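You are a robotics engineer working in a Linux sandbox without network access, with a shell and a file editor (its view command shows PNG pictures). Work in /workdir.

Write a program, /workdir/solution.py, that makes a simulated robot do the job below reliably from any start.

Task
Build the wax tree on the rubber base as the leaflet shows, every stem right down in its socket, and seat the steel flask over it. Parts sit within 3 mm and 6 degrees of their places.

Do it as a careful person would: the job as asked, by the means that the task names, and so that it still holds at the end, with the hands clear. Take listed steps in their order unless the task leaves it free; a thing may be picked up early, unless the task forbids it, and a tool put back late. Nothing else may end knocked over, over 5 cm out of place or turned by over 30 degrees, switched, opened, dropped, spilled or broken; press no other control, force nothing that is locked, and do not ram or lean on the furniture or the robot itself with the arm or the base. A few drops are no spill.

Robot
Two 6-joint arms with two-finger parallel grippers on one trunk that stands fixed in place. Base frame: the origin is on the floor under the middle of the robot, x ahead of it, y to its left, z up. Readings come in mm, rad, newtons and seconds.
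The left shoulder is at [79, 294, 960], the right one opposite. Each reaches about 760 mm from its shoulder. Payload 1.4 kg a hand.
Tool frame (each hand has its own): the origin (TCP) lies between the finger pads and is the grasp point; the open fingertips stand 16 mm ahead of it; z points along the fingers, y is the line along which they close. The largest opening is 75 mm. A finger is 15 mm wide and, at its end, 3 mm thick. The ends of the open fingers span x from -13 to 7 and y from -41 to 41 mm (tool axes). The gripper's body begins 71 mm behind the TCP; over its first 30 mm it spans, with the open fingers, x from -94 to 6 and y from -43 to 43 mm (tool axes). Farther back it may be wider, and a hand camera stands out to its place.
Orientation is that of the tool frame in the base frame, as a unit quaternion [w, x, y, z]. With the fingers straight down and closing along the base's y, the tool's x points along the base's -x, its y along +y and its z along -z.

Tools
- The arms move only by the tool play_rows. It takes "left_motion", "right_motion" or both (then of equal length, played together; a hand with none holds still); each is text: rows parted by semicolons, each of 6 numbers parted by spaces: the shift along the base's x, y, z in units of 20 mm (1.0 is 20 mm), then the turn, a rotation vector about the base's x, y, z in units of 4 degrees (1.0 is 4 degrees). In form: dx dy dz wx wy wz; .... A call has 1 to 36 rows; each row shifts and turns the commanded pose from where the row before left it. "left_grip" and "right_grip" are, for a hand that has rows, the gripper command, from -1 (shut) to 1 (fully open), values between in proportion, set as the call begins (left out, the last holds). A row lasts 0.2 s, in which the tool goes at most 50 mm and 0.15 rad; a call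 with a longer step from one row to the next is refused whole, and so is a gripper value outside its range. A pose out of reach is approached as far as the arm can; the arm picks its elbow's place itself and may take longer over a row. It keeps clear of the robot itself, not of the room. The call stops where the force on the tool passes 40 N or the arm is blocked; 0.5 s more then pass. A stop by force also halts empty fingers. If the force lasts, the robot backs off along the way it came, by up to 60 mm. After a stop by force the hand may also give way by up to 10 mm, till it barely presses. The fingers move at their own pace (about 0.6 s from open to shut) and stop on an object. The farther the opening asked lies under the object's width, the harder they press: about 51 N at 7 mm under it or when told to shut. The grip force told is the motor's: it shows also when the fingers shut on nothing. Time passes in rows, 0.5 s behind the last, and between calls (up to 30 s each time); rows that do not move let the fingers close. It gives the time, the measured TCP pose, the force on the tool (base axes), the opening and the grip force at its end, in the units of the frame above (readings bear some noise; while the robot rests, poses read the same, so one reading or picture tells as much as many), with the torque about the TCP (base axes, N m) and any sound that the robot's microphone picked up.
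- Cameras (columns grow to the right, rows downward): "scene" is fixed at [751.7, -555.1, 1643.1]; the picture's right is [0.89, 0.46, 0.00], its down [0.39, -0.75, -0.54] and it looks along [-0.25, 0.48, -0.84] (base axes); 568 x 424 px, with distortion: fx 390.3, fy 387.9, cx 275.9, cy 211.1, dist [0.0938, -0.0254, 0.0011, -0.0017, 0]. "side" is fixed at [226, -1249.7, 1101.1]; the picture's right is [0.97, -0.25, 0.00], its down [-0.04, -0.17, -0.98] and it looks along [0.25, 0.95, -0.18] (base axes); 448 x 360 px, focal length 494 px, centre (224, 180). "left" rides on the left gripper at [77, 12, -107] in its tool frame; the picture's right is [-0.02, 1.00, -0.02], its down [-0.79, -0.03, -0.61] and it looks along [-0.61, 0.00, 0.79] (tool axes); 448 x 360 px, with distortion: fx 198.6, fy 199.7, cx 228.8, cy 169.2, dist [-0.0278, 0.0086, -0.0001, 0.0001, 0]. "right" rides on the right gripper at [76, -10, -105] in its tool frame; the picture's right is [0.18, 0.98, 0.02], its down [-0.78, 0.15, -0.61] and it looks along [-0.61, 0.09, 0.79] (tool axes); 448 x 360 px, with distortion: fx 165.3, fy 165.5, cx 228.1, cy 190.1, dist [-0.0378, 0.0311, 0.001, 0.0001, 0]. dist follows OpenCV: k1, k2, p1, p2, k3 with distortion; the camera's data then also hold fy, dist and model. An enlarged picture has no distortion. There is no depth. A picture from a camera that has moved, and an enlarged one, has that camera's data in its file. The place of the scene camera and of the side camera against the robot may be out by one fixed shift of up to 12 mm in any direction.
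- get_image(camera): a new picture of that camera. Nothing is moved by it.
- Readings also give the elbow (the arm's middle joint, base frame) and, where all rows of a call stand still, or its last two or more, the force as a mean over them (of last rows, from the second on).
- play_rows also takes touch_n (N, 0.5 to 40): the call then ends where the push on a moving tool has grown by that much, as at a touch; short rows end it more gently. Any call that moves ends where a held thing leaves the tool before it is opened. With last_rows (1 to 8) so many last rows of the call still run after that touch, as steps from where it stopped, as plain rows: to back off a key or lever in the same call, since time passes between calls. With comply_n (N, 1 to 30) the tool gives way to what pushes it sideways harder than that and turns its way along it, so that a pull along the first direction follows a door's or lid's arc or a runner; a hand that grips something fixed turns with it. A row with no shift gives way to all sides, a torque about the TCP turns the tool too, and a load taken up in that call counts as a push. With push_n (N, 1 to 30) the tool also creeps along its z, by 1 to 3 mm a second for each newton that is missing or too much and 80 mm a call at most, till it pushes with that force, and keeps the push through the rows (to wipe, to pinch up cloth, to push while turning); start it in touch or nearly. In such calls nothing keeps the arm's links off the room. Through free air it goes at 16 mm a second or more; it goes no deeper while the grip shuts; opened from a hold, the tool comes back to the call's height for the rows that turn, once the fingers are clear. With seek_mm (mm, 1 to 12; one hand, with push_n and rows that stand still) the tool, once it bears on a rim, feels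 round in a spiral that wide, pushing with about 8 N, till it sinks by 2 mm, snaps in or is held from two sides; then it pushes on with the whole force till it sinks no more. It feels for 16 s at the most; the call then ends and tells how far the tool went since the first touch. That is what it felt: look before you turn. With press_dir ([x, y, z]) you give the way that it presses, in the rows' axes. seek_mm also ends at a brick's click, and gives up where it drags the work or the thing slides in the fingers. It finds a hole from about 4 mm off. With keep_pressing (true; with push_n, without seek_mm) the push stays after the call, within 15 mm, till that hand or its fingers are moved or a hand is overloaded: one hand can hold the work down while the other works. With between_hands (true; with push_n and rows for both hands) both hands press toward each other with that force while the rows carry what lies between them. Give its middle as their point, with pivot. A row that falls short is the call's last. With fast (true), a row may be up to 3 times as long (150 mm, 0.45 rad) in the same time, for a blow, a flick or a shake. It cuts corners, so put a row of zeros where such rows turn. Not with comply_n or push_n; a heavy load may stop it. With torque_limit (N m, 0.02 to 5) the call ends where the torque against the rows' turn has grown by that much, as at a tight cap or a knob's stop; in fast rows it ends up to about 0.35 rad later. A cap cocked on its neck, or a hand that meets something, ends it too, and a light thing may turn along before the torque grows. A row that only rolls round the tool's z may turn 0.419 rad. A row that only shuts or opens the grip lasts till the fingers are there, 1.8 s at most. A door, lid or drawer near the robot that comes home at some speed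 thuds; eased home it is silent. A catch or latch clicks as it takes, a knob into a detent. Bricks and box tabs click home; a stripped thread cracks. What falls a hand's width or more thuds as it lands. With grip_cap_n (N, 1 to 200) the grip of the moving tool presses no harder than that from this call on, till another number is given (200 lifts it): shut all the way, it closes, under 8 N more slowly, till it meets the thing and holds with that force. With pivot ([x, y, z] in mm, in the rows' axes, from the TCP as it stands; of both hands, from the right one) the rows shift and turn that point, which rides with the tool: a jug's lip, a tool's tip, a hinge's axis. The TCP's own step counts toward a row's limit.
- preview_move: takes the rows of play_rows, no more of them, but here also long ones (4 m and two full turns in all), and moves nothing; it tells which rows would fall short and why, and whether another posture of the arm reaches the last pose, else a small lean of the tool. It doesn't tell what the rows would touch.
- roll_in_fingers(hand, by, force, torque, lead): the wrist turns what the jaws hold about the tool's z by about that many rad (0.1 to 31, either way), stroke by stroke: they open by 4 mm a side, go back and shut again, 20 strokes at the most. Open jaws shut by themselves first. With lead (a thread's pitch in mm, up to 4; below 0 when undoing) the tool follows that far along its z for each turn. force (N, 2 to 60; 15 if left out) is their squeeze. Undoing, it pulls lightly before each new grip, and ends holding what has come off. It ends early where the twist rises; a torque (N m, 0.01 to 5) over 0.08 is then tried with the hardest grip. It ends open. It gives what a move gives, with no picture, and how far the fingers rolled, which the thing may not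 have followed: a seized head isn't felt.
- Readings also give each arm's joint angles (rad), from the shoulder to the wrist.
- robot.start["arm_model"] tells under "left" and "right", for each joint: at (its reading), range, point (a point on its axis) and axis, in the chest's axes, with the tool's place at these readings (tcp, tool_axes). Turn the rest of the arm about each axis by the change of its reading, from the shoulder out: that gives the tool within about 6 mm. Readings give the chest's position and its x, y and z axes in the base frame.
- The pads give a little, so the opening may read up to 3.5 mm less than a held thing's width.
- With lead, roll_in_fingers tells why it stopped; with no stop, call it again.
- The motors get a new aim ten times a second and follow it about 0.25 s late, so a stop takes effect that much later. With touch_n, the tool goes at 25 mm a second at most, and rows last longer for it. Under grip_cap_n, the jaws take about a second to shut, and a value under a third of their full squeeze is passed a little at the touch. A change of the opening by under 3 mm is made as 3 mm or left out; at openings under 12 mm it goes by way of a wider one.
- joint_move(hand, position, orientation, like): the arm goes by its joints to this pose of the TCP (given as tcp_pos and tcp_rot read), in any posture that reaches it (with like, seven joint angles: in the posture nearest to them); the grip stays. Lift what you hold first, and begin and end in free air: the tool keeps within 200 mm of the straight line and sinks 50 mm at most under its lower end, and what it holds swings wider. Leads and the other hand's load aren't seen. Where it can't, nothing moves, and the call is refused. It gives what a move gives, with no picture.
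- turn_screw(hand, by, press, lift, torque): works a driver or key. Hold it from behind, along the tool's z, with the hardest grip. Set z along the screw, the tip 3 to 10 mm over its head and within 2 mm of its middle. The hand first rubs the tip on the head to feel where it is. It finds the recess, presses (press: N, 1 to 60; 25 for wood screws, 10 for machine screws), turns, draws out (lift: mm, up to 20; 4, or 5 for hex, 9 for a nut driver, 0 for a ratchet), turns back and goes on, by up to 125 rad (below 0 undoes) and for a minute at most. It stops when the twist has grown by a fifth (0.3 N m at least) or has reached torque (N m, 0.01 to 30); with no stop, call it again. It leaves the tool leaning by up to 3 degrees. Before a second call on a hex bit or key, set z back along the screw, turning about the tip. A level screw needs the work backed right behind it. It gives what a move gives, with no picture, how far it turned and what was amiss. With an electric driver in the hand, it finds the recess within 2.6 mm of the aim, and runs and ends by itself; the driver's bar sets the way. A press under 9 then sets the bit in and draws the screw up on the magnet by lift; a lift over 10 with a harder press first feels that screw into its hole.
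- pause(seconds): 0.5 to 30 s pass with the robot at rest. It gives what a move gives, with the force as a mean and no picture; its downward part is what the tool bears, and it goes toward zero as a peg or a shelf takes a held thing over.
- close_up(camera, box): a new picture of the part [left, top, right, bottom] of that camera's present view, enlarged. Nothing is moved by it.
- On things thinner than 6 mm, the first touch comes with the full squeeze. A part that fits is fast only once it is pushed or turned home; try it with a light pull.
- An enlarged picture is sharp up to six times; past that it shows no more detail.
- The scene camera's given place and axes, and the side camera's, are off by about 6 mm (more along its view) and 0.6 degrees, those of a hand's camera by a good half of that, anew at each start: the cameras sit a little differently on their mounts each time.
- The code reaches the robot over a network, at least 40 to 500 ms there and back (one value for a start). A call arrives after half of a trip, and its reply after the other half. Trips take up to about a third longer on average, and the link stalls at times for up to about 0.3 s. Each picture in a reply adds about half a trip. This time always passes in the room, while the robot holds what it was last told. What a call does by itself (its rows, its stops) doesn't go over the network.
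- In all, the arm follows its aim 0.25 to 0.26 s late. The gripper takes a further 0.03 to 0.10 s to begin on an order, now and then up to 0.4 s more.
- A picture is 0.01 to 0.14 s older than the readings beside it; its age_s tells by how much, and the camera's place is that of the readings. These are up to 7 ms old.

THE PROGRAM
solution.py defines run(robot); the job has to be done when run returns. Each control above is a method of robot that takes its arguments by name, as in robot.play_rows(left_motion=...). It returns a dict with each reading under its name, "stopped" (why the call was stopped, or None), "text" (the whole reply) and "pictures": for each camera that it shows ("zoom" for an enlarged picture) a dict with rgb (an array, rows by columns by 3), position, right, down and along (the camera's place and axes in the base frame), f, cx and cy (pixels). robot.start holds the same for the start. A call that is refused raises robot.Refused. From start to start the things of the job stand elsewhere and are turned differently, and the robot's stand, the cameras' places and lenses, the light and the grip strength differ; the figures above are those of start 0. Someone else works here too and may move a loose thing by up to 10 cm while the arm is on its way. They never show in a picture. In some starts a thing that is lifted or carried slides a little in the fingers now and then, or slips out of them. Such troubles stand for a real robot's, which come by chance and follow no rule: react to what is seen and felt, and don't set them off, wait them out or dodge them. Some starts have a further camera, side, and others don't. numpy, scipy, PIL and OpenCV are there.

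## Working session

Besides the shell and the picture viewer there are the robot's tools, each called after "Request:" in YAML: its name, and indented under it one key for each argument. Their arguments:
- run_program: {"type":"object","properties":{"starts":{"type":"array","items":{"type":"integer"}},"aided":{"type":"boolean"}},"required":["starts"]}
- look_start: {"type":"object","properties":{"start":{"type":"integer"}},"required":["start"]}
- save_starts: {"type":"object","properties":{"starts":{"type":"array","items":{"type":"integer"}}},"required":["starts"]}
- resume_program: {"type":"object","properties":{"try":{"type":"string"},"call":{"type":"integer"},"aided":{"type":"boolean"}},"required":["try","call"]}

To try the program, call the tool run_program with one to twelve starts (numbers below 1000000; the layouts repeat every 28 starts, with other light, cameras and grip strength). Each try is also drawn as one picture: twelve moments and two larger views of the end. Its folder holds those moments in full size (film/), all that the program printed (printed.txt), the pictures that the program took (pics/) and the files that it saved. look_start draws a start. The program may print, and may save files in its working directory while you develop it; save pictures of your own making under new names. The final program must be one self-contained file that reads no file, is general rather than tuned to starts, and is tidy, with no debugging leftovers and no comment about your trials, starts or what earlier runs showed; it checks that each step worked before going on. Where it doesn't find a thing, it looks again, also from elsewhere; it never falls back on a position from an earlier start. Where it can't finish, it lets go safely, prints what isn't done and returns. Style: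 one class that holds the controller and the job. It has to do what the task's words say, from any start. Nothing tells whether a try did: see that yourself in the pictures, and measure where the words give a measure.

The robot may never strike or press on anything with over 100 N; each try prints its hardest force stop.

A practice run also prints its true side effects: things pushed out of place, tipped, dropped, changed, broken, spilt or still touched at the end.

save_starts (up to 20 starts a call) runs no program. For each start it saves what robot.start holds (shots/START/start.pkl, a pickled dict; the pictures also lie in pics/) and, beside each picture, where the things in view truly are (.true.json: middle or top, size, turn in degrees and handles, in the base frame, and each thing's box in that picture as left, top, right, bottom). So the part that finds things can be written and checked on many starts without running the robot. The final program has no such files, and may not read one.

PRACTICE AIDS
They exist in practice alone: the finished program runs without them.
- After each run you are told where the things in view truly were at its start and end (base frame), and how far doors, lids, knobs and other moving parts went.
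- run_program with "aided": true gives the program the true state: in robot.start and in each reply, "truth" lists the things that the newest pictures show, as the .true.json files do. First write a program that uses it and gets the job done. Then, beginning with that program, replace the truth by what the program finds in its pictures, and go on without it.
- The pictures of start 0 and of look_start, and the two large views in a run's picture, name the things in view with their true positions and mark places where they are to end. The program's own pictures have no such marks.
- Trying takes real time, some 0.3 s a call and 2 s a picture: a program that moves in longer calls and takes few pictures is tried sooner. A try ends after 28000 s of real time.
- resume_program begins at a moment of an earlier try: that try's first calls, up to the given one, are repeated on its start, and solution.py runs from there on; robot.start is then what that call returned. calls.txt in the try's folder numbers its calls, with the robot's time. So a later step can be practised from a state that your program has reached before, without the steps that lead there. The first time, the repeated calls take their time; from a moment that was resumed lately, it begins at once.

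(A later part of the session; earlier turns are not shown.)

```bash
cd /workdir && cat src/f_look.py
```

```text
    # ------------------------------------------------------------ looking

    def photograph(self, camera, box, scale=1):
        reply = self.robot.close_up(camera=camera.name, box=[round(edge) for edge in box])
        return view_of(reply["pictures"]["zoom"], camera, scale)

    def zoom_on(self, camera, points, margin):
        """An enlarged picture of some points with a margin (mm) round them, or None if the camera misses them."""
        lens, seen = camera.lens, apply(inverse(self.world(camera)), points)
        seen = seen[in_view(lens, seen)]
        if len(seen) <= len(points) / 4:
            return None
        uv = pixels(lens, seen)
        size = np.ptp(uv, axis=0) + 2 * margin * lens.f / seen[:, 2].mean()
        half = np.clip((size / lens.size).max(), 1 / 6, 1) * lens.size / 2
        centre = np.clip((uv.min(0) + uv.max(0)) / 2, half, lens.size - half)
        return self.photograph(camera, np.r_[centre - half, centre + half])

    def holders(self):
        return [prop(holder(thing.rest.holder), self.bench.T @ shift(thing.T[:3, 3] * [1, 1, 0]), "wood", thing)
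                for thing in self.known() if thing.parent is self.bench and thing.rest.holder]

    def scenery(self, camera=None):
        """The parts and their holders; for a camera, also the arms. Only its own fingers are just where they are believed."""
        items = [prop(thing.kind.shape, self.world(thing), thing.kind.colour, thing) for thing in self.known()] + self.holders()
        for arm in self.arms if camera else ():
            items += self.arm_scenery(arm, arm.q, 0 if camera is arm.camera else 2.5)
        return items

    def scenery_round(self, focus):
        """What may hide a point on the bench or on the tree; small parts that are farther off count as balls."""
        items = [item for item in self.scenery() if not item.owner or item.owner.parent not in self.arms]
        return [item if item.radius > 30 or np.linalg.norm(item.middle - focus) < 70 else prop(BALL, pose(0.8 * item.radius * np.eye(3), item.middle))
                for item in items]

    def arm_scenery(self, arm, q, margin):
        body = bulk(arm, q, 0, 0)
        return ([prop(fingers(arm.width, margin), body.T[0], "black", arm), prop(PALM_SHAPE, body.T[0], "black")]
                + [prop(BALL, pose(radius * np.eye(3), centre), "black") for centre, radius in zip(body.balls[0], body.radii)])

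    def looks(self, thing):
        """As much of a part as shows where it is now."""
        return thing.rest.seen if thing.parent is self.bench else thing.kind

    def in_the_way(self, camera, frame, kind):
        items = [item for item in self.scenery(camera) + self.woodwork * (frame is self.base) if item.owner is not frame]
        middle = apply(self.world(frame), kind.shape.middle)
        return occluders(items, self.world(camera), middle, kind.shape.radius + 5, kind.colour.replace("grey", "black"))

    def shown(self, camera, thing):
        """The share of a part that is in a camera's view, with nothing known in front of it."""
        points = apply(self.relation(thing, camera)[0], thing.kind.studs)
        hidden = [first_hits(triangles, points) > 1 for triangles, _ in self.in_the_way(camera, thing, thing.kind)]
        return np.mean(in_view(camera.lens, points, 0.01) & ~np.any(hidden, axis=0))

    def measure(self, view, frame, kind, slack=0.12, least=0.6, stray=0):
        """Fits a shape where it is expected in a picture and learns from that. Tells whether it was there.

        A small shape's size tells little of its distance, and a ring seen from the front little
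        of its tilt; that is left to a second camera. stray is a covariance that widens the search.
        """
        guess, J = self.relation(frame, view.camera)
        size = 20 if kind.colour == "grey" else kind.shape.radius  # of the other hand's fingers only the ends are in view
        depth = np.outer(*2 * [np.r_[guess[:3, 3] @ guess[:3, :3], 0, 0, 0] / size])
        noise = spread(slack, 30 * slack / size) + 0.2 ** 2 * depth
        doubt = J @ self.doubt @ J.T + noise + stray
        noise += depth * (0.1 if kind.colour in ("black", "steel") else 2)
        if kind.stem > -np.inf and abs(unit(guess[:3, 3]) @ guess[:3, 1]) > 0.88:
            noise += spread(0, (8, 0, 8))
        others, before = self.in_the_way(view.camera, frame, kind), self.belief()
        fit = search_pose(view, kind, [guess], doubt, others)
        if fit and fit.quality < 0.75:
            self.learn(J, noise, fit.info, (np.linalg.inv(doubt) + fit.info) @ fit.twist)
            moved = self.in_the_way(view.camera, frame, kind)  # what hides the shape may be off along with it
            self.return_to(before)
            fits = [fit_pose(view, kind, guess, doubt, *start) for start in ((moved, fit.twist), (others, 0 * fit.twist), (others, 0 * fit.twist, 20))]
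            fit = max(filter(None, fits + [fit]), key=lambda fit: fit.quality)
        self.last_fit, self.last_doubt = fit, doubt  # DEV
        frame.proof = fit.proof if fit else 0
        if not fit or fit.quality < least or fit.support < 20 or fit.twist @ np.linalg.solve(doubt, fit.twist) > (50 if getattr(frame, "sure", True) else 18):
            return False
        self.learn(J, noise, fit.info, (np.linalg.inv(doubt) + fit.info) @ fit.twist)
        return True

    def is_new_side(self, camera, thing):
        """Whether a camera sees a part from another side than the one that it was found from."""
        return unit(self.world(camera)[:3, 3] - self.middle(thing)) @ unit(thing.witness - self.middle(thing)) < np.cos(15 * DEG)

    def track(self, view, thing):
        """Measures a part, allowing that it was moved if it fits badly where it was."""
        doubt = self.doubt.copy()
        for amount, least in ((0, 0.75), (4, 0.75), (0, 0.6), (2, 0.6)):
            self.unsettle(thing, amount)
            if self.measure(view, thing, self.looks(thing), least=least):
                thing.sure |= self.is_new_side(view.camera, thing)
                return True
            self.doubt = doubt.copy()
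        return False

    def picture_of(self, camera, things, *points):
        doubts = [J[:3] @ self.doubt @ J[:3].T for _, J in (self.relation(thing, camera) for thing in things)]
        return self.zoom_on(camera, np.vstack([*map(self.surface, things), *points]), 5 + 1.5 * np.sqrt(max(map(np.trace, doubts))))

    def look(self, camera, things):
        """Takes one picture of some things and tells for each whether it was seen where expected."""
        view = self.picture_of(camera, things)
        return np.array([bool(view) and self.track(view, thing) for thing in things])

    def watch(self, arm, things):
        """Looks at some things with the other hand's camera, and at a hand's fingers beside them.

        That tells how far the fingers are from a small part along their own camera's line of sight.
        """
        camera, shape = arm.other.camera, fingers(arm.width)
        if things[-1].kind in BULKY:
            return self.look(camera, things)
        view = self.picture_of(camera, things, apply(arm.T, shape.points[shape.points[:, 2] > -5]))
        seen = [bool(view) and self.track(view, thing) for thing in things]
        if any(seen):
            coarse = view_of(view.picture, camera, np.clip(2.4 * self.relation(arm, camera)[0][2, 3] / view.f, 0.3, 1))
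            sight = 4 * np.r_[unit(10 * Z - arm.camera.T[:3, 3]), 0, 0, 0]
            if self.measure(coarse, arm, Record(shape=shape, colour="grey", stem=-np.inf), 1.1, 0.58, np.outer(sight, sight)):
                seen = [was_seen or self.track(view, thing) for was_seen, thing in zip(seen, things)]
        return np.array(seen)

    def best_pose(self, thing, poses, marks):
        """Which of some poses of a part explains best how both hands' cameras show some parts. Those like the first are preferred."""
        points, scores = np.vstack([self.surface(mark) for mark in marks]), np.array([gap(T, poses[0])[1] for T in poses]) * (0.1 - 0.15 * len(marks))
        views = [self.zoom_on(arm.camera, points, 20) for arm in self.arms]
        for view, mark, (k, thing.T) in itertools.product(filter(None, views), marks, enumerate(poses)):
            fit = search_pose(view, self.looks(mark), [self.relation(mark, view.camera)[0]], spread(5, 4), self.in_the_way(view.camera, mark, mark.kind))
            scores[k] += fit.score if fit else 0
        thing.T = poses[0]
        log("  turn", scores[0].round(2), scores.argmax(), scores.max().round(2), np.median(scores).round(2))  # DEV
        return poses[scores.argmax() if scores.max() > scores[0] + 0.1 else 0]

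    def check_turn(self, thing):
        """Tries all turns of a part on the bench; the base is judged by the tree that it carries."""
        spot, tree = shift(thing.T[:3, 3]), self.carried_by(thing)[-5:]
        poses = [spot @ turn(yaw * Z) @ inverse(spot) @ thing.T for yaw in (np.arange(0, 360, 10) * DEG if tree else thing.rest.yaws)]
        if thing.kind in TIERS and thing.rest in thing.kind.falls:
            poses += [thing.T @ turn(angle * DEG * Y) for angle in range(15, 360, 15)]
        best = self.best_pose(thing, poses, tree or [thing])
        if best is not poses[0]:
            self.assume(thing, self.bench, best, thing.rest.doubt)

    def find_in_hand(self, arm):
        """Tries where a part may have slid to in the fingers. Tells whether it is seen there."""
        thing, pads = arm.load, shift(10 * Z)
        axes = [Y, X, Z, unit(X + Z), unit(X - Z)] if arm.grip.rough else [Y]
        poses = [thing.T] + [pads @ turn(angle * DEG * axis) @ inverse(pads) @ thing.T for axis in axes for angle in (-12, 12, -24, 24, -36, 36)]
        if thing.kind in TIERS:
            pivot = pads if arm.grip.rough else shift(thing.T[:3, 3])
            poses += [pivot @ turn(angle * DEG * thing.T[:3, 1]) @ inverse(pivot) @ thing.T for angle in range(15, 360, 15)]
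        best = self.best_pose(thing, poses, [thing])
        self.assume(thing, arm, best, spread((5, 1, 5), (3, 8, 3), best))
        return self.look(arm.camera, [thing])[0] | self.watch(arm, [thing])[0]

    def read_hole(self, camera):
        """Finds how the base is turned from the dark corners of its square hole. Tells whether they showed."""
        view = self.zoom_on(camera, self.surface(self.base), 8)
        if not view or not self.track(view, self.base):
            return False
        radius, angle = np.meshgrid((5.4, 5.8, 6.2, 6.6), np.arange(0, 360, 5) * DEG)
        ring = np.dstack([radius * np.cos(angle), radius * np.sin(angle), 0 * angle + BASE_HEIGHT])
        shade = cv2.remap(view.image.mean(2), pixels(view, apply(self.relation(self.base, camera)[0], ring)).astype(np.float32), None, cv2.INTER_CUBIC)
        wave = np.mean((shade - shade.mean()) * np.exp(4j * angle)) / (shade.std() + 1e-6)
        log("  hole", abs(wave), np.angle(wave) / 4 / DEG)  # DEV
        if abs(wave) < 0.3:
            return False
        self.relabel(self.base, turn(np.angle(wave) / 4 * Z))
        self.loosen(self.base, spread(0, (0, 0, 2)))
        return self.track(view, self.base)

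    def look_at_fingers(self, camera, arm):
        shape = fingers(arm.width)
        view = self.zoom_on(camera, apply(arm.T, shape.points[shape.points[:, 2] > -30]), 15)
        return bool(view) and self.measure(view, arm, Record(shape=shape, colour="black", stem=-np.inf), 0.5)

    # ------------------------------------------------------------ searching the bench

    def missing(self, kind):
        return [thing for thing in self.things if thing.kind is kind and not thing.found]

    def rests(self, kind):
        """The ways in which a missing part may lie. The sprue stands in its holder till it is handled."""
        fallen = kind is not BASE and any(thing.handled for thing in self.missing(kind))
        return kind.rests + kind.falls if fallen else kind.rests[kind is SPRUE:]

    def on_bench(self, view, uv, height):
        """Where the rays through some pixels come to a height over the bench."""
        eye = self.world(view.camera)
        ways = rays(view, uv) @ eye[:3, :3].T
        return eye[:3, 3] + ways * (self.bench.T[2, 3] + height - eye[2, 3]) / np.minimum(ways[:, 2:], -1e-3)

    def within_reach(self, points):
        distance = np.min([np.linalg.norm((points - arm.foot)[..., :2], axis=-1) for arm in self.arms], axis=0)
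        return (distance < 820) & (points[..., 0] > 150) & (np.abs(points[..., 1]) < 620)

    def spot_by_outline(self, view, kind):
        """Pixels where a picture looks most like a big round part that stands on the bench, or lies where it was bare."""
        back, found, spots = inverse(self.world(view.camera)), [], []
        places = BENCH_GRID[::14, ::14][self.within_reach(BENCH_GRID[::14, ::14])]
        lying = [shift(place) @ turn(yaw * Z) @ rest.T for rest in self.rests(kind) if abs(rest.T[2, 2]) < 0.5 for yaw in rest.yaws for place in places]
        for T in [*map(shift, places), *[T for T in lying if np.mean(self.bare[cells(apply(T, kind.studs))] > 0) > 0.7]]:
            guess = back @ self.bench.T @ T
            if in_view(view, apply(guess, kind.shape.middle)):
                match, twist = slide_outline(view, kind, guess, spread((30, 30, 5), 0))
                found.append((match, pixels(view, apply(nudge(guess, twist), kind.shape.middle))))
        for match, uv in sorted(found, key=lambda item: -item[0]):
            if match > 0.12 and all(np.linalg.norm(uv - other) > 25 for other in spots):
                spots.append(uv)
        return spots[:3]

    def spot_by_colour(self, view, kind):
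        """Pixels where a picture has a patch of a part's colour and size that nothing known explains."""
        back, spots = inverse(self.world(view.camera)), []
        mask = cv2.morphologyEx((tint(view, kind.colour) > 0).astype(np.uint8), cv2.MORPH_CLOSE, np.ones((3, 3)))
        for thing in self.known():
            seen = apply(back, self.surface(thing))
            if thing.kind.colour in (kind.colour, "purple") and seen[:, 2].min() > 30:
                hull = cv2.convexHull(np.rint(pixels(view, seen)).astype(np.int32))
                cv2.polylines(cv2.fillConvexPoly(mask, hull, 0), [hull], True, 0, 3)
        for *corner, width, height, area in cv2.connectedComponentsWithStats(mask)[2][1:]:
            uv = np.add(corner, [width / 2, height / 2])
            place = self.on_bench(view, uv, kind.shape.radius)[0]
            scale = apply(back, place)[2] / view.f
            if self.within_reach(place) and 0.65 < np.hypot(width, height) * scale / kind.shape.radius < 4 and area * scale ** 2 > 25:
                spots.append(uv)
        return spots

    def identify(self, view, kind, places):
        """Checks in a close picture whether a missing part is there, and takes it into the filter if so.

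        places tells where its middle would be for each of its ways to rest.
        """
        eye, fits = self.world(view.camera), []
        others = occluders(self.scenery(view.camera), eye, places[0], kind.shape.radius + 15, kind.colour)
        for rest, place in zip(self.rests(kind), places):
            poses = [turn(yaw * Z) @ rest.T for yaw in rest.yaws]
            poses = [inverse(eye) @ shift(place - apply(T, rest.seen.shape.middle)) @ T for T in poses]
            doubt = rest.doubt * np.outer(*2 * [[0, 0, 0, 1, 1, 1]]) + spread(np.sqrt(self.doubt[2, 2] * (kind.shape.radius / 90) ** 2 + 40), 1)
            fits.append((search_pose(view, rest.seen, poses, doubt, others), rest))
        fit, rest = max(fits, key=lambda pair: pair[0].quality + 0.07 * pair[0].proof - 0.004 * pair[1].wobble if pair[0] else 0)
        self.last_fit = fit  # DEV
        if not fit or fit.quality < 0.72:
            return False
        thing, T = self.missing(kind)[0], inverse(self.bench.T) @ eye @ fit.T @ inverse(rest.T)
        if rest in kind.rests:
            T = shift(T[:3, 3] * [1, 1, 0]) @ turn(np.arctan2(T[1, 0], T[0, 0]) * Z)
        self.assume(thing, self.bench, T @ rest.T, rest.doubt)
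        taken = [self.middle(other) for other in self.known()]
        taken += [mistake.place for mistake in self.mistakes if mistake.kind is kind and np.linalg.norm(mistake.witness - eye[:3, 3]) < 40]
        thing.rest, thing.witness, thing.found = rest, eye[:3, 3], True
        thing.found = self.measure(view, thing, rest.seen) and all(np.linalg.norm(place - self.middle(thing)) > 15 for place in taken)
        return thing.found

    def cross_check(self, camera):
        """Looks at the parts that have shown from one side only. One that does not show from here too, or is counted twice, was a mistake."""
        plain = self.in_plain_view(camera)
        for thing in [thing for thing in self.known() if thing.parent is self.bench]:
            real = thing.sure or thing not in plain or not self.is_new_side(camera, thing) or self.look(camera, [thing])[0]
            if not real or any(other.kind is thing.kind and gap(self.world(other), self.world(thing))[0] < 12 for other in self.known(thing)):
                log("MISTAKE", thing.kind.name, self.middle(thing).round(), real)  # DEV
                self.lose(thing)

    def chart(self, view):
        """Notes where a picture shows the bare bench or rack: nothing stands there, nor between there and the camera."""
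        T = self.relation(self.bench, view.camera)[0]
        seen = apply(T, BENCH_GRID + LEVELS[:, None, None, None] * Z)
        shows = in_view(view, seen) & (np.sum(seen ** 2, axis=-1) < 2.8 * view.f * (seen @ T[:3, 2]) ** 2 / inverse(T)[2, 3])
        column, row = np.moveaxis(np.clip(pixels(view, seen), 0, view.size - 1).astype(int), -1, 0)
        distances = {thing: np.linalg.norm((BENCH_GRID - thing.T[:3, 3])[..., :2], axis=-1)
                     for thing in self.known() if thing.parent is self.bench and thing.sure and thing.rest in thing.kind.rests}
        for level, radius in enumerate((90, 30)):
            near = [distance < radius for thing, distance in distances.items() if thing.rest.holder == LEVELS[level]]
            near = shows[level] & np.any(near if level else near + [self.bare > 0], axis=0)
            if near.sum() > 8 * radius:
                top = plain_area(view, row[level, near], column[level, near], 0 if level else 9)
                self.bare += shows[0] & (top[row[0], column[0]] > level)
                free = (shows & (cv2.morphologyEx(top, cv2.MORPH_CLOSE, np.ones((19, 19)))[row, column] > 0))[level:]
                self.unseen = np.minimum(self.unseen, np.where(free.any(0), LEVELS[level + free.argmax(0)], LEVELS[-1]))
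        for thing, distance in distances.items():
            under = distance < (28 if thing.rest.holder else min(thing.kind.shape.radius, 54) + 10)
            self.unseen[under], self.bare[under] = thing.rest.holder, 0 if thing.rest.holder else 2
        self.clutter = self.unseen * ~beyond_front_edge(self.bare > 1) if np.sum(self.bare > 1) > 3000 else self.unseen

    def scan(self, camera):
        """Searches all that a camera sees for the parts that are missing, and charts the bench."""
        size, tried = camera.lens.size, []

        def follow_up(view, kind, spots):
            for uv in spots:
                places = [self.on_bench(view, uv, apply(rest.T, rest.seen.shape.middle)[2])[0] for rest in self.rests(kind)]
                if self.missing(kind) and all(kind is not other or np.linalg.norm(places[0] - there) > 8 for other, there in tried):
                    tried.append((kind, places[0]))
                    close = self.zoom_on(camera, places, kind.shape.radius + 12)
                    if close:
                        self.identify(close, kind, places)

        if self.get_bearings(camera, 5):
            self.cross_check(camera)
        whole = self.photograph(camera, np.r_[0, 0, size], 2)
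        for kind in BULKY:
            if self.missing(kind):
                follow_up(whole, kind, self.spot_by_outline(whole, kind))
        for corner in sorted(itertools.product((0, 0.3, 0.6), repeat=2), key=lambda corner: -corner.count(0.3)):
            kinds = [kind for kind in (*TIERS, HUB, SPRUE) if self.missing(kind)]
            probes = size * (corner + np.array(list(itertools.product((0.05, 0.2, 0.35), repeat=2))))
            if kinds and self.within_reach(self.on_bench(whole, 2 * probes, 0)).any():
                tile = self.photograph(camera, np.r_[size * corner, size * corner + 0.4 * size])
                for kind in kinds:
                    follow_up(tile, kind, self.spot_by_colour(tile, kind))
        self.chart(whole)

    def in_plain_view(self, camera):
        """The parts on the bench that a camera should see well, those first that look largest."""
        sizes = {thing: thing.kind.shape.radius * camera.lens.f / np.linalg.norm(self.relation(thing, camera)[0][:3, 3]) for thing in self.known()}
        return [thing for thing in sorted(sizes, key=sizes.get, reverse=True)
                if thing.parent is self.bench and sizes[thing] > 5.5 and self.shown(camera, thing) > 0.75]

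    def get_bearings(self, camera, count):
        """Ties a camera to the bench by a few parts, and tells whether that worked.

        A part may be taken for its neighbour, so each is tried as the first till most of the others agree.
        """
        things = self.in_plain_view(camera)
        things.sort(key={thing: sum(other.kind is thing.kind for other in things[:k]) for k, thing in enumerate(things)}.get)
        sights = [(view, thing) for thing in things[:count] if (view := self.picture_of(camera, [thing]))]
        before = best = self.belief()
        most = len(sights) > 1
        for first in range(len(sights)):
            if most < 0.7 * len(sights):
                self.return_to(before)
                agreed = sum(self.track(*sight) for sight in sights[first:] + sights[:first])
                most, best = (agreed, self.belief()) if agreed > most else (most, best)
        self.return_to(best)
        log("  bearings", camera.name, most, len(sights))  # DEV
        return most > 1
```

```bash
cd /workdir && cat src/e_belief.py; cat lg.sh; cat dev/x6.py
```

```text
# ---------------------------------------------------------------- the robot at work

class WaxTreeBuilder:
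    """Builds the wax tree. One Kalman filter holds where the cameras, the hands and all parts are."""

    def __init__(self, robot):
        self.robot, self.frames, self.doubt = robot, [], np.zeros((0, 0))
        self.random = np.random.default_rng(0)
        self.bench = self.add_frame(Record(), None, shift(BENCH_HEIGHT * Z), spread((0, 0, 30), (0.05, 0.05, 0)))
        self.arms = [self.add_arm(name) for name in ("left", "right")]
        self.arms[0].other, self.arms[1].other = self.arms[::-1]
        self.fixed_cameras = [self.add_camera(name, None, camera_pose(picture), spread(10, 0.6))
                              for name, picture in sorted(robot.start["pictures"].items()) if name in ("scene", "side")]
        self.things = [self.add_frame(Record(kind=kind, found=False, sure=False, checked=False, handled=False, seat=None, seated=False, refits=0),
                                      self.bench, pose(), spread(0, 0)) for kind in PARTS]
        self.base, self.flask = self.things[:2]
        self.mistakes = []  # what looked like a part from one side only
        self.snags = []  # where the hands' cameras were when a step failed
        self.woodwork = []  # the holders, which may hide the base's edge also when they are empty
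        self.bare = np.zeros(BENCH_GRID.shape[:2], int)  # how many pictures showed the bench there
        self.clutter = self.unseen = np.full(self.bare.shape, LEVELS[-1])  # how tall an unknown thing there might be
        self.doubted, self.surveyed, self.troubled, self.failures = [], False, False, 0
        self.take_readings(robot.start)

    # ------------------------------------------------------------ what is where

    def add_frame(self, frame, parent, T, doubt):
        frame.parent, frame.T, frame.motion = parent, T, np.eye(6)
        frame.slot = slice(len(self.doubt), len(self.doubt) + len(doubt))
        self.doubt = block_diag(self.doubt, doubt)
        self.frames.append(frame)
        return frame

    def add_camera(self, name, parent, T, doubt):
        return self.add_frame(Record(name=name, lens=lens_of(self.robot.start["pictures"][name])), parent, T, doubt)

    def add_arm(self, name):
        """An arm's joints differ from their readings by a slowly changing offset and by their play."""
        arm = describe_arm(name, self.robot.start)
        arm.sent = tool_pose(self.robot.start, name)
        arm.read = arm.goal = joints(arm, arm.sent)
        arm.home = np.clip(arm.read, arm.ends[0] + 0.16, arm.ends[1] - 0.16)
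        arm.errors, arm.trim, arm.lead, arm.friction = np.zeros((2, 6)), np.zeros(6), np.zeros(6), np.zeros(6)
        arm.load, arm.grip, arm.way_out, arm.tries = None, None, None, 0
        self.add_frame(arm, None, arm.sent, np.diag(np.r_[JOINT_OFFSET, JOINT_PLAY] ** 2))
        arm.camera = self.add_camera(name, arm, arm.mount, spread(3, 0.4))
        arm.lookouts = lookouts(arm, self.random)
        return arm

    def take_readings(self, reply):
        for arm in self.arms:
            read = joints(arm, tool_pose(reply, arm.name))
            moved = np.abs(read - arm.read)
            kept = np.r_[np.ones(6), np.full(6, np.exp(-moved.max() / 0.02))]
            arm.errors *= kept.reshape(2, 6)
            self.fade(arm, kept, np.diag(np.r_[JOINT_DRIFT ** 2 * moved.max(), JOINT_PLAY ** 2 * (1 - kept[6:] ** 2)]))
            arm.read, arm.width, arm.force = read, reply[f"{arm.name}_gripper_width"], np.array(reply[f"{arm.name}_ft_force"])
            self.refresh(arm)

    def refresh(self, arm):
        arm.q, arm.limits = arm.read + arm.errors.sum(0), arm.ends + arm.errors[0]
        arm.limits[0, 2] = max(arm.limits[0, 2], arm.ends[0, 2])
        arm.T, arm.motion = tool_at(arm, arm.q), np.tile(tool_motion(arm, arm.q), 2)

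    def world(self, frame):
        return frame.T if frame.parent is None else self.world(frame.parent) @ frame.T

    def sensitivity(self, frame):
        """How a frame is nudged by each entry of the filter's state."""
        J = np.zeros((6, len(self.doubt)))
        J[:, frame.slot] = frame.motion
        return J if frame.parent is None else J + adjoint(inverse(frame.T)) @ self.sensitivity(frame.parent)

    def relation(self, frame, to):
        T = inverse(self.world(to)) @ self.world(frame)
        return T, self.sensitivity(frame) - adjoint(inverse(T)) @ self.sensitivity(to)

    def loosen(self, frame, doubt):
        self.doubt[frame.slot, frame.slot] += doubt

    def attach(self, thing, parent):
        """From now on a thing moves with another frame."""
        thing.T, J = self.relation(thing, parent)
        thing.parent = parent
        self.doubt[thing.slot] = J @ self.doubt
        self.doubt[:, thing.slot] = self.doubt @ J.T

    def relabel(self, thing, T):
        """Turns the frame of a thing that has nothing attached to it."""
        thing.T = thing.T @ T
        self.doubt[thing.slot] = adjoint(inverse(T)) @ self.doubt[thing.slot]
        self.doubt[:, thing.slot] = self.doubt[:, thing.slot] @ adjoint(inverse(T)).T

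    def fade(self, frame, kept, doubt):
        """Keeps only a share of what is known of a frame's small errors, and makes up for that with fresh doubt."""
        self.doubt[frame.slot] *= kept[:, None]
        self.doubt[:, frame.slot] *= kept
        self.loosen(frame, doubt)

    def unsettle(self, thing, amount=1.0):
        """Allows for a thing, and all that carries it, having been moved by a touch."""
        if thing.parent is self.bench:
            loose = thing.rest.wobble >= 1
            self.loosen(thing, amount ** 2 * spread((0.8, 0.8, 0.1 * loose), (0.6 * loose, 0.6 * loose, 40 / thing.kind.shape.radius), thing.T))
        elif thing.parent in self.arms:
            lever = adjoint(inverse(thing.T) @ shift(8 * Z))
            self.loosen(thing, amount ** 2 * lever @ spread((0.4, 0.15, 0.4), (0.6, 1.5, 0.6)) @ lever.T)
        elif thing.seated and thing.kind.play is not None:
            kept, place = np.exp(-amount ** 2 / 4), min(thing.seat.T @ thing.kind.twins, key=lambda T: gap(T, thing.T)[1])
            thing.T = nudge(place, kept * difference(place, thing.T))
            self.fade(thing, np.full(6, kept), (1 - kept ** 2) * thing.kind.play)
        else:
            lever = adjoint(shift(thing.kind.tip + 4 * Z))
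            self.loosen(thing, amount ** 2 * lever @ spread((0.2, 0.2, 0.5), (1.5, 2.5, 1.2) if thing.kind in TIERS else 0.5) @ lever.T)
        if thing.parent in self.things:
            self.unsettle(thing.parent, amount)

    def assume(self, thing, parent, T, doubt):
        """Forgets where a thing was and starts from a guess."""
        thing.parent, thing.T = parent, T
        self.doubt[thing.slot] = self.doubt[:, thing.slot] = 0
        self.loosen(thing, doubt)

    def learn(self, J, noise, info, pull):
        """Takes a measured pose, in information form, into the filter. J is its sensitivity."""
        cross = self.doubt @ J.T
        gain = cross @ np.linalg.inv(np.eye(6) + info @ (J @ cross + noise))
        change = gain @ pull
        self.doubt -= gain @ info @ cross.T
        self.doubt = (self.doubt + self.doubt.T) / 2
        for frame in self.frames:
            if hasattr(frame, "errors"):
                frame.errors += change[frame.slot].reshape(2, 6)
                self.refresh(frame)
            else:
                frame.T = nudge(frame.T, change[frame.slot])

    def belief(self):
        return self.doubt.copy(), [frame.T for frame in self.frames], [arm.errors.copy() for arm in self.arms], [thing.sure for thing in self.things]

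    def return_to(self, belief):
        self.doubt = belief[0].copy()
        for frames, key, values in zip((self.frames, self.arms, self.things), ("T", "errors", "sure"), belief[1:]):
            for frame, value in zip(frames, values):
                setattr(frame, key, copy.copy(value))
        for arm in self.arms:
            self.refresh(arm)

    def lose(self, thing):
        if thing.found and not thing.sure:
            self.mistakes.append(Record(kind=thing.kind, witness=thing.witness, place=self.middle(thing)))
        thing.found = thing.sure = thing.checked = thing.seated = False
        thing.seat = None
        for arm in self.arms:
            arm.load = None if arm.load is thing else arm.load

    def surface(self, thing):
        return apply(self.world(thing), thing.kind.studs)

    def middle(self, thing):
        return apply(self.world(thing), thing.kind.shape.middle)

    def carried_by(self, frame):
        """The parts that sit on a frame, and those that sit on them."""
        return [part for thing in self.known() if thing.parent is frame for part in [thing] + self.carried_by(thing)]

    def is_in_rack(self, thing):
        return thing.parent is self.bench and thing.rest.holder == RACK_HEIGHT

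    def known(self, *but):
        return [thing for thing in self.things if thing.found and thing not in but]

#!/bin/sh
# lg.sh RUN [from to] : log without measurement lines (or with, in a call range)
d=$(ls -d runs/*$1 | tail -1)
if [ -z "$2" ]; then grep -v '^    ' $d/log.txt; else awk -v a=$2 -v b=$3 'match($0,/\[[0-9]+\]/){n=substr($0,RSTART+1,RLENGTH-2)+0} n>=a&&n<=b' $d/log.txt; fi | sed 's/  */ /g; s/\[ /[/g; s/\.\([] ]\)/\1/g' | cut -c1-170
def main(b):
    try: b.build()
    finally: b.finish()
```

```bash
cd /workdir && ./lg.sh 064_start139 1060 1135 | cut -c1-140; ls runs/064_start139/ck | sort -n | tail -8 | tr '\n' ' '
```

```text
 [1062] left solita q0.75 n222 s15/15 m3* [0.4 -0.1 4.4 -0.5 -1 -0 ]
 [1063] right solita q0.76 n59 s21/21 m2* [-3 -0.7 0.8 -1.3 -0.3 -2.1]
 [1063] right finger q0.90 n115 s0/0 m2 [-5.5 1.8 2.6 -0.5 1.1 0.6]
 in hand [1.6 -0.2 1.9 -1.4 2.4 -1.7]
 ck [1063]
 direct 2.8 passing inf relay inf
INSERT solitaire left [0.39 0.42 0.82]
 [1067] left hub q0.79 n260 s0/0 m2 [3.4 2.7 1 -0 0.1 0.2]
 [1067] left solita q0.78 n133 s10/10 m2 [-1 -0.4 1.3 -0.2 1 1.2]
 [1068] right hub q0.74 n240 s0/0 m6** [10.3 -1.4 2 0.3 -0.8 -0.2]
 [1068] right solita q0.80 n52 s23/23 m1 [1 2.4 0 0.1 0.1 -0 ]
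 [1068] right finger q0.78 n197 s0/0 m8 [-2.4 -0.1 1.3 2.1 1.7 3.6]
 fit [1068] [0.8 -4.7 26.4] [-0 0.5 0 ] F [-0 0 0] lag [-1.2 -3.9 3.6]
 [1070] left hub q0.90 n178 s0/0 m1 [0.8 1 1.2 0.2 -0.2 -0.1]
 [1070] left solita q0.73 n175 s13/13 m2** [-1.1 0 1.9 0.3 -0 0.2]
 [1071] right hub q0.75 n255 s0/0 m1* [4.6 -0 1.7 -0 0.5 -0 ]
 [1071] right solita q0.77 n54 s28/28 m2 [0.6 3.9 1.2 0.1 0.3 -0 ]
 [1071] right finger q0.85 n212 s0/0 m6 [-1 2.5 2.2 2.8 1.5 1.7]
 fit [1071] [-2.5 -1.1 10.8] [0.4 0.6 0.4] F [0 -0 1] lag [1.9 -0.5 -0.9]
 [1073] left hub q0.87 n209 s0/0 m2 [-0.3 0.7 0.6 0.3 -0.7 -0.5]
 [1073] left solita q0.80 n192 s13/13 m1* [-1 0.1 1.4 0.2 0.1 0.1]
 [1074] right hub q0.72 n247 s0/0 m1** [4.7 -0.1 1.7 -0 0.1 -0 ]
 [1074] right solita q0.91 n65 s28/28 m1 [0.7 2.1 0.4 0 0.2 -0 ]
 [1074] right finger q0.81 n186 s0/0 m5 [-1.6 -1.2 1.2 0.6 1.6 2.9]
 fit [1074] [-0.5 -0.9 8.9] [-0 0.2 0.9] F [-0 1 0] lag [0.2 -1.3 1 ]
 [1076] left hub q0.87 n200 s0/0 m1 [-0.1 0.8 0.7 0.2 -0.2 -0.1]
 [1076] left solita q0.73 n183 s14/14 m1** [-0.7 0 1 -0 0.1 0.2]
 [1077] right hub q0.71 n251 s0/0 m1** [4 0 1.5 -0.1 0.1 0.1]
 [1077] right solita q0.93 n58 s27/27 m0* [0.9 2.4 0.4 0.9 0.4 0.2]
 [1077] right finger q0.82 n187 s0/0 m4 [-1.4 -1.2 0.7 0.4 1.5 2.6]
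 fit [1077] [-1.2 -0 9.9] [-0.3 0.6 0.6] F [0 -0 1] lag [0.9 0.2 0.3]
 [1079] left hub q0.89 n210 s0/0 m0 [0 0.5 0.3 0.2 -0 -0.1]
 [1079] left solita q0.86 n192 s14/14 m1 [-0.4 0 0.1 0.2 -0.6 -0.7]
 [1080] right hub q0.71 n250 s0/0 m1** [3.7 0.1 1.4 -0.1 0.1 0.1]
 [1080] right solita q0.92 n45 s28/28 m0* [0.5 1.2 -0 0.2 0.1 0.1]
 [1080] right finger q0.83 n195 s0/0 m4 [-1.5 -1.2 0.5 0.4 1.4 2.3]
 fit [1080] [0.5 -1.4 8.4] [-0.3 -0.2 -0.2] F [0 -1 -0] lag [-0.5 -1.2 1.3]
 [1082] left hub q0.90 n190 s0/0 m0 [-0.5 0.2 0 -0 0.1 -0 ]
 [1082] left solita q0.88 n174 s4/4 m2 [-1.2 -0 1.6 0.1 -1.4 -0.7]
 [1083] right hub q0.70 n248 s0/0 m4** [3.7 0.2 1.1 -0.3 0.2 0.1]
 [1083] right solita q0.79 n30 s18/18 m0 [0.3 0.9 -0 -0 -0.1 -0 ]
 [1083] right finger q0.82 n195 s0/0 m5 [-1.2 -1.4 -0.1 0.7 1.6 2.5]
 fit [1083] [-0.4 0 6.6] [0 -1.6 -0.6] F [-2 -0 -1] lag [1 0.2 3.1]
 [1085] left hub q0.88 n193 s0/0 m1 [0.9 0.1 -0.6 0.4 -0.2 0.3]
 [1085] left solita q0.95 n175 s1/1 m1 [-0.8 -0 1.3 -0.1 -0.2 0.2]
 [1086] right hub q0.76 n244 s0/0 m0* [3.2 -0.1 1 -0.2 0.3 0.5]
 [1086] right solita q0.74 n32 s15/15 m0** [-0.1 1.4 0.8 0 -0.1 0 ]
 [1086] right finger q0.82 n198 s0/0 m4 [-0.5 -1.4 -0.3 0.1 1.8 2.8]
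 fit [1086] [0.2 -0.4 5.4] [-0.3 -1.9 -1.2] F [1 -0 1] lag [0.2 0.7 0 ]
 [1089] left hub q0.85 n189 s0/0 m6 [3.1 -1.2 1.1 1.8 1.8 -3.1]
 [1089] left solita q0.78 n148 s0/0 m1 [-0.7 0 1.6 0.3 -1.2 -0.1]
 [1090] right hub q0.75 n296 s0/0 m2 [0.7 0.6 0.9 -0.2 0.1 -0.5]
 [1090] right solita q0.70 n26 s12/12 m0** [-0.2 -0.4 -0 0 0.1 0 ]
 [1090] right finger q0.80 n193 s0/0 m4 [-0.8 -1.3 -0.1 0.7 1.6 2.1]
 fit [1090] [0.3 0.4 4.5] [4.3 -2.7 1.5] F [-3 1 -0] lag [-2.3 3.2 -2.2]
 [1093] left hub q0.89 n253 s0/0 m13 [-2 0.3 -0.6 -0.5 -0.8 0.7]
 [1093] left solita q0.92 n170 s10/10 m3 [-0.1 0 -0.1 -0.2 0.9 -0.3]
 [1094] right hub q0.77 n268 s0/0 m1* [4.2 -1.1 1.1 0.1 0.9 0.6]
 [1094] right solita q0.80 n47 s29/29 m1 [0.3 3.7 1.4 0 -0.2 0 ]
 [1094] right finger q0.64 n67 s0/0 m1 [-0.4 -1 0.2 -0.7 1.6 0.4]
 fit [1094] [2.1 4.3 8.4] [-1.6 2 -1.4] F [-0 0 2] lag [-1.6 1.9 1.1]
 [1096] left hub q0.90 n218 s0/0 m3 [-0.4 0.9 0.3 0.3 -0.9 -0.1]
 [1096] left solita q0.81 n197 s11/11 m0 [-0.2 -0.1 0.2 0 0.1 0 ]
 [1097] right hub q0.76 n269 s0/0 m6 [3.6 0.7 1.7 -0.3 -0 0.3]
 [1097] right solita q0.65 n34 s27/27 m1** [0.5 0.5 -0.7 -0 -0 -0 ]
 [1097] right finger q0.76 n178 s0/0 m4 [-1.1 -1 -1 0.1 1.7 1 ]
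 fit [1097] [0 0.6 8.2] [-0.6 -0 0.6] F [-1 0 1] lag [0.5 -0.4 1 ]
 [1099] left hub q0.87 n176 s0/0 m1 [1 -0.1 -0.4 -0.4 -0.2 -0.9]
 [1099] left solita q0.83 n159 s0/0 m0 [-0.2 -0 0.5 0 -0.5 0.1]
 [1100] right hub q0.78 n269 s0/0 m2 [3.2 -0.2 1 0.1 0 0.3]
 [1100] right solita q0.67 n20 s7/7 m0** [0 0.6 0.3 0 -0 -0 ]
 [1100] right finger q0.76 n183 s0/0 m3 [-1 -0.9 -0.7 0.2 1.6 0.5]
 fit [1100] [-0.2 0.2 2.8] [-0.1 -0 1.4] F [0 0 -0] lag [1.2 -0.1 0.3]
 [1102] left hub q0.79 n164 s0/0 m1 [1 -1.2 0.5 0.4 -0 -0.4]
 [1102] left solita q0.94 n172 s0/0 m1 [-0.4 -0 1 -0.2 -1 0.3]
 [1103] right hub q0.70 n257 s0/0 m3** [3.1 -0.7 0.9 0.6 0.1 -0.1]
 [1103] right solita q0.71 n15 s2/2 m0 NO [0.3 0 -0.3 -0 -0.2 0 ]
 [1103] right finger q0.82 n148 s0/0 m4 [-1.5 -0.7 0 0.5 2.2 -0.8]
 [1103] right solita q0.74 n17 s0/0 m0 NO [0.1 0.2 -0.4 -0 -0.3 -0 ]
 fit [1103] [-0.2 0.7 1.2] [-0.1 -1.8 0.9] F [2 -0 1] lag [-0.4 0.9 -2.4]
 [1107] left hub q0.88 n291 s0/0 m2 [-1.6 3.5 1 -0.4 0.2 1.6]
 [1107] left solita q0.80 n213 s0/0 m3 [-2.5 -0.3 3.4 -0.3 -4.5 -1.1]
 [1108] right hub q0.71 n258 s0/0 m1** [3.5 0.4 1.2 -0.2 0 0.3]
 [1108] right solita q0.91 n254 s0/0 m2 [0.8 1.9 -0.8 -0.1 0.3 0.1]
 [1108] right finger q0.64 n117 s0/0 m8 [-0.8 1.1 2.6 0.6 4.1 0.4]
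 fit [1108] [0.6 0.3 0.5] [-0.3 -5.8 -0.3] F [-1 0 -1] lag [0.6 1.4 -1.8]
 ck [1108]
 turn 14.93 0 14.93 6.94
 [1114] left base q0.87 n470 s0/0 m2 [2.1 4.5 -1.5 0.1 -0.3 -0.3]
 [1114] left sprue - NO 
 [1114] left hub q0.88 n47 s0/0 m1 [-0.2 0.1 0.2 0 -0.2 1.2]
 [1114] left signet q0.96 n82 s0/0 m1 [-0.8 -0.2 1.4 -0.5 -0.4 0.5]
 [1114] left signet - NO 
 [1114] left signet q0.16 n33 s0/0 m4 NO [-0.2 -4.8 -0.1 5 -1.7 0.8]
 [1114] left signet q0.77 n36 s0/0 m0 [-0 0.1 0 -0.1 -0.1 -0.1]
 [1114] left hub q0.83 n25 s0/0 m19* [-13.6 5.8 0.6 -1.2 -1.7 -0.1]
 [1114] left wide b q0.96 n30 s0/0 m5* [10.3 -3.4 -1.8 2.2 16 0.2]
 [1114] left wide b q0.76 n59 s1/3 m5 [-1.5 -5.9 0.9 0.5 -0.3 0.9]
 [1114] left wide b q0.97 n49 s0/0 m2 [-0.3 1.6 0.5 -1.3 -0.5 1.1]
 [1114] left wide b q0.94 n24 s0/0 m3 [1 -0.9 -0.2 -0.2 -0.1 -1.2]
 [1114] left hub q0.89 n183 s0/0 m3 [-0.2 -0.6 -0.3 1.1 -0.8 0.4]
 [1114] left solita q0.86 n103 s0/0 m2 [-0.6 0.5 0.1 -0.2 0.2 0.8]
 [1114] left solita q0.91 n165 s0/0 m3 [0.9 0.2 -0.3 0.4 0.1 0.3]
 [1114] left solita q0.89 n151 s0/0 m2 [-0.1 -0.2 -0.5 0.1 0 0.1]
 [1114] left solita q0.64 n117 s0/0 m2*** [1.3 -0.2 1.7 -0.3 -1.1 -0 ]
 [1115] left hub q0.81 n292 s0/0 m0 [-0.1 -0.1 -0.7 0.1 -0.2 -0.1]
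 [1115] left solita q0.93 n174 s0/0 m3 [-1.3 0.5 0.3 -0.2 0.2 0.8]
 [1115] left solita q0.93 n260 s0/0 m2 [0.8 0.3 -0.3 0.4 -0 0.2]
 [1115] left solita q0.87 n221 s1/1 m1 [0.1 -0.2 0.2 -0.2 0.1 0.1]
 [1115] left solita q0.69 n170 s0/0 m11** [1.8 0.1 3.4 0.2 0 -0.2]
 [1117] right hub q0.80 n213 s0/0 m1 [1.7 -2.9 0.2 -0.2 -0.3 0.3]
 [1117] right solita q0.62 n141 s0/0 m2*** [-1.8 -1.1 4.8 -1.2 -0.6 1.7]
 [1117] right solita q0.77 n148 s1/1 m0 [-0.6 -0.1 0.2 0.8 -0.3 -0.8]
 [1117] right solita q0.92 n163 s0/0 m1 [0.1 0.4 0.4 -0.4 -0.2 0.2]
 [1117] right solita q0.78 n103 s0/0 m2 [0 0.5 1 -0.2 0.1 -0.2]
 tree solitaire 2.0 0.0 [-0.3 -0.2 -0 -1.6 4.9 2.7]
 tree solitaire 2.0 0.0 [-0.6 0 0.3 1.1 6.1 -0.3]
 tree solitaire 2.0 0.0 [0.5 0 0.4 -0.5 -5.8 -0.2]
 tree solitaire 2.0 0.0 [0.3 -0.3 1.1 -1.1 -4.1 0.2]
 ck [1117]
costs [3] [3]
PICK flask [501 -451 818] right 2 [-0.6 -0 -0.8 89 -49 112.2] pitch 50
 [1122] right flask q0.82 n388 s0/0 m2 [1.9 -2.4 0.6 -0.4 -0.7 -0.6]
 [1123] left flask q0.93 n246 s0/0 m4 [0.3 -5.3 -0.6 0 -0.4 -0.2]
 dock [1123] 0 [-1.4 2.6 -40 ] [0 1 1] F [-0 -0 1]
 [1125] right flask q0.83 n367 s0/0 m0 [-0.1 -1.2 0.3 -0.1 0.1 -0 ]
 [1126] left flask q0.91 n253 s0/0 m2 [0.2 -2.6 -0.4 -0 -0 -0 ]
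 dock [1126] 0.0 [0.7 -0.3 -0.9] [0 0 -0] F [-2 1 0]
 closed 3.7 56.8
 [1130] right flask q0.85 n365 s0/0 m7 [-0.3 3.4 -0.4 -0.1 -0.7 -2 ]
 [1131] left flask q0.91 n249 s0/0 m1 [-1.5 -1.1 -1.4 -0.1 0.3 0.6]
 in hand [-1.6 -0.9 0 -0.5 0.7 -1.2]
 ck [1131]
 direct 1.5 passing inf relay inf
INSERT flask right [0 -0 1]
 [1135] right base - NO 
 [1135] right flask q0.91 n396 s0/0 m8 [1.8 -1.8 -1.8 -0.5 -0.6 -0.1]
1436.pkl 1453.pkl 1551.pkl 1561.pkl 1624.pkl 1633.pkl 1643.pkl 1656.pkl 
```

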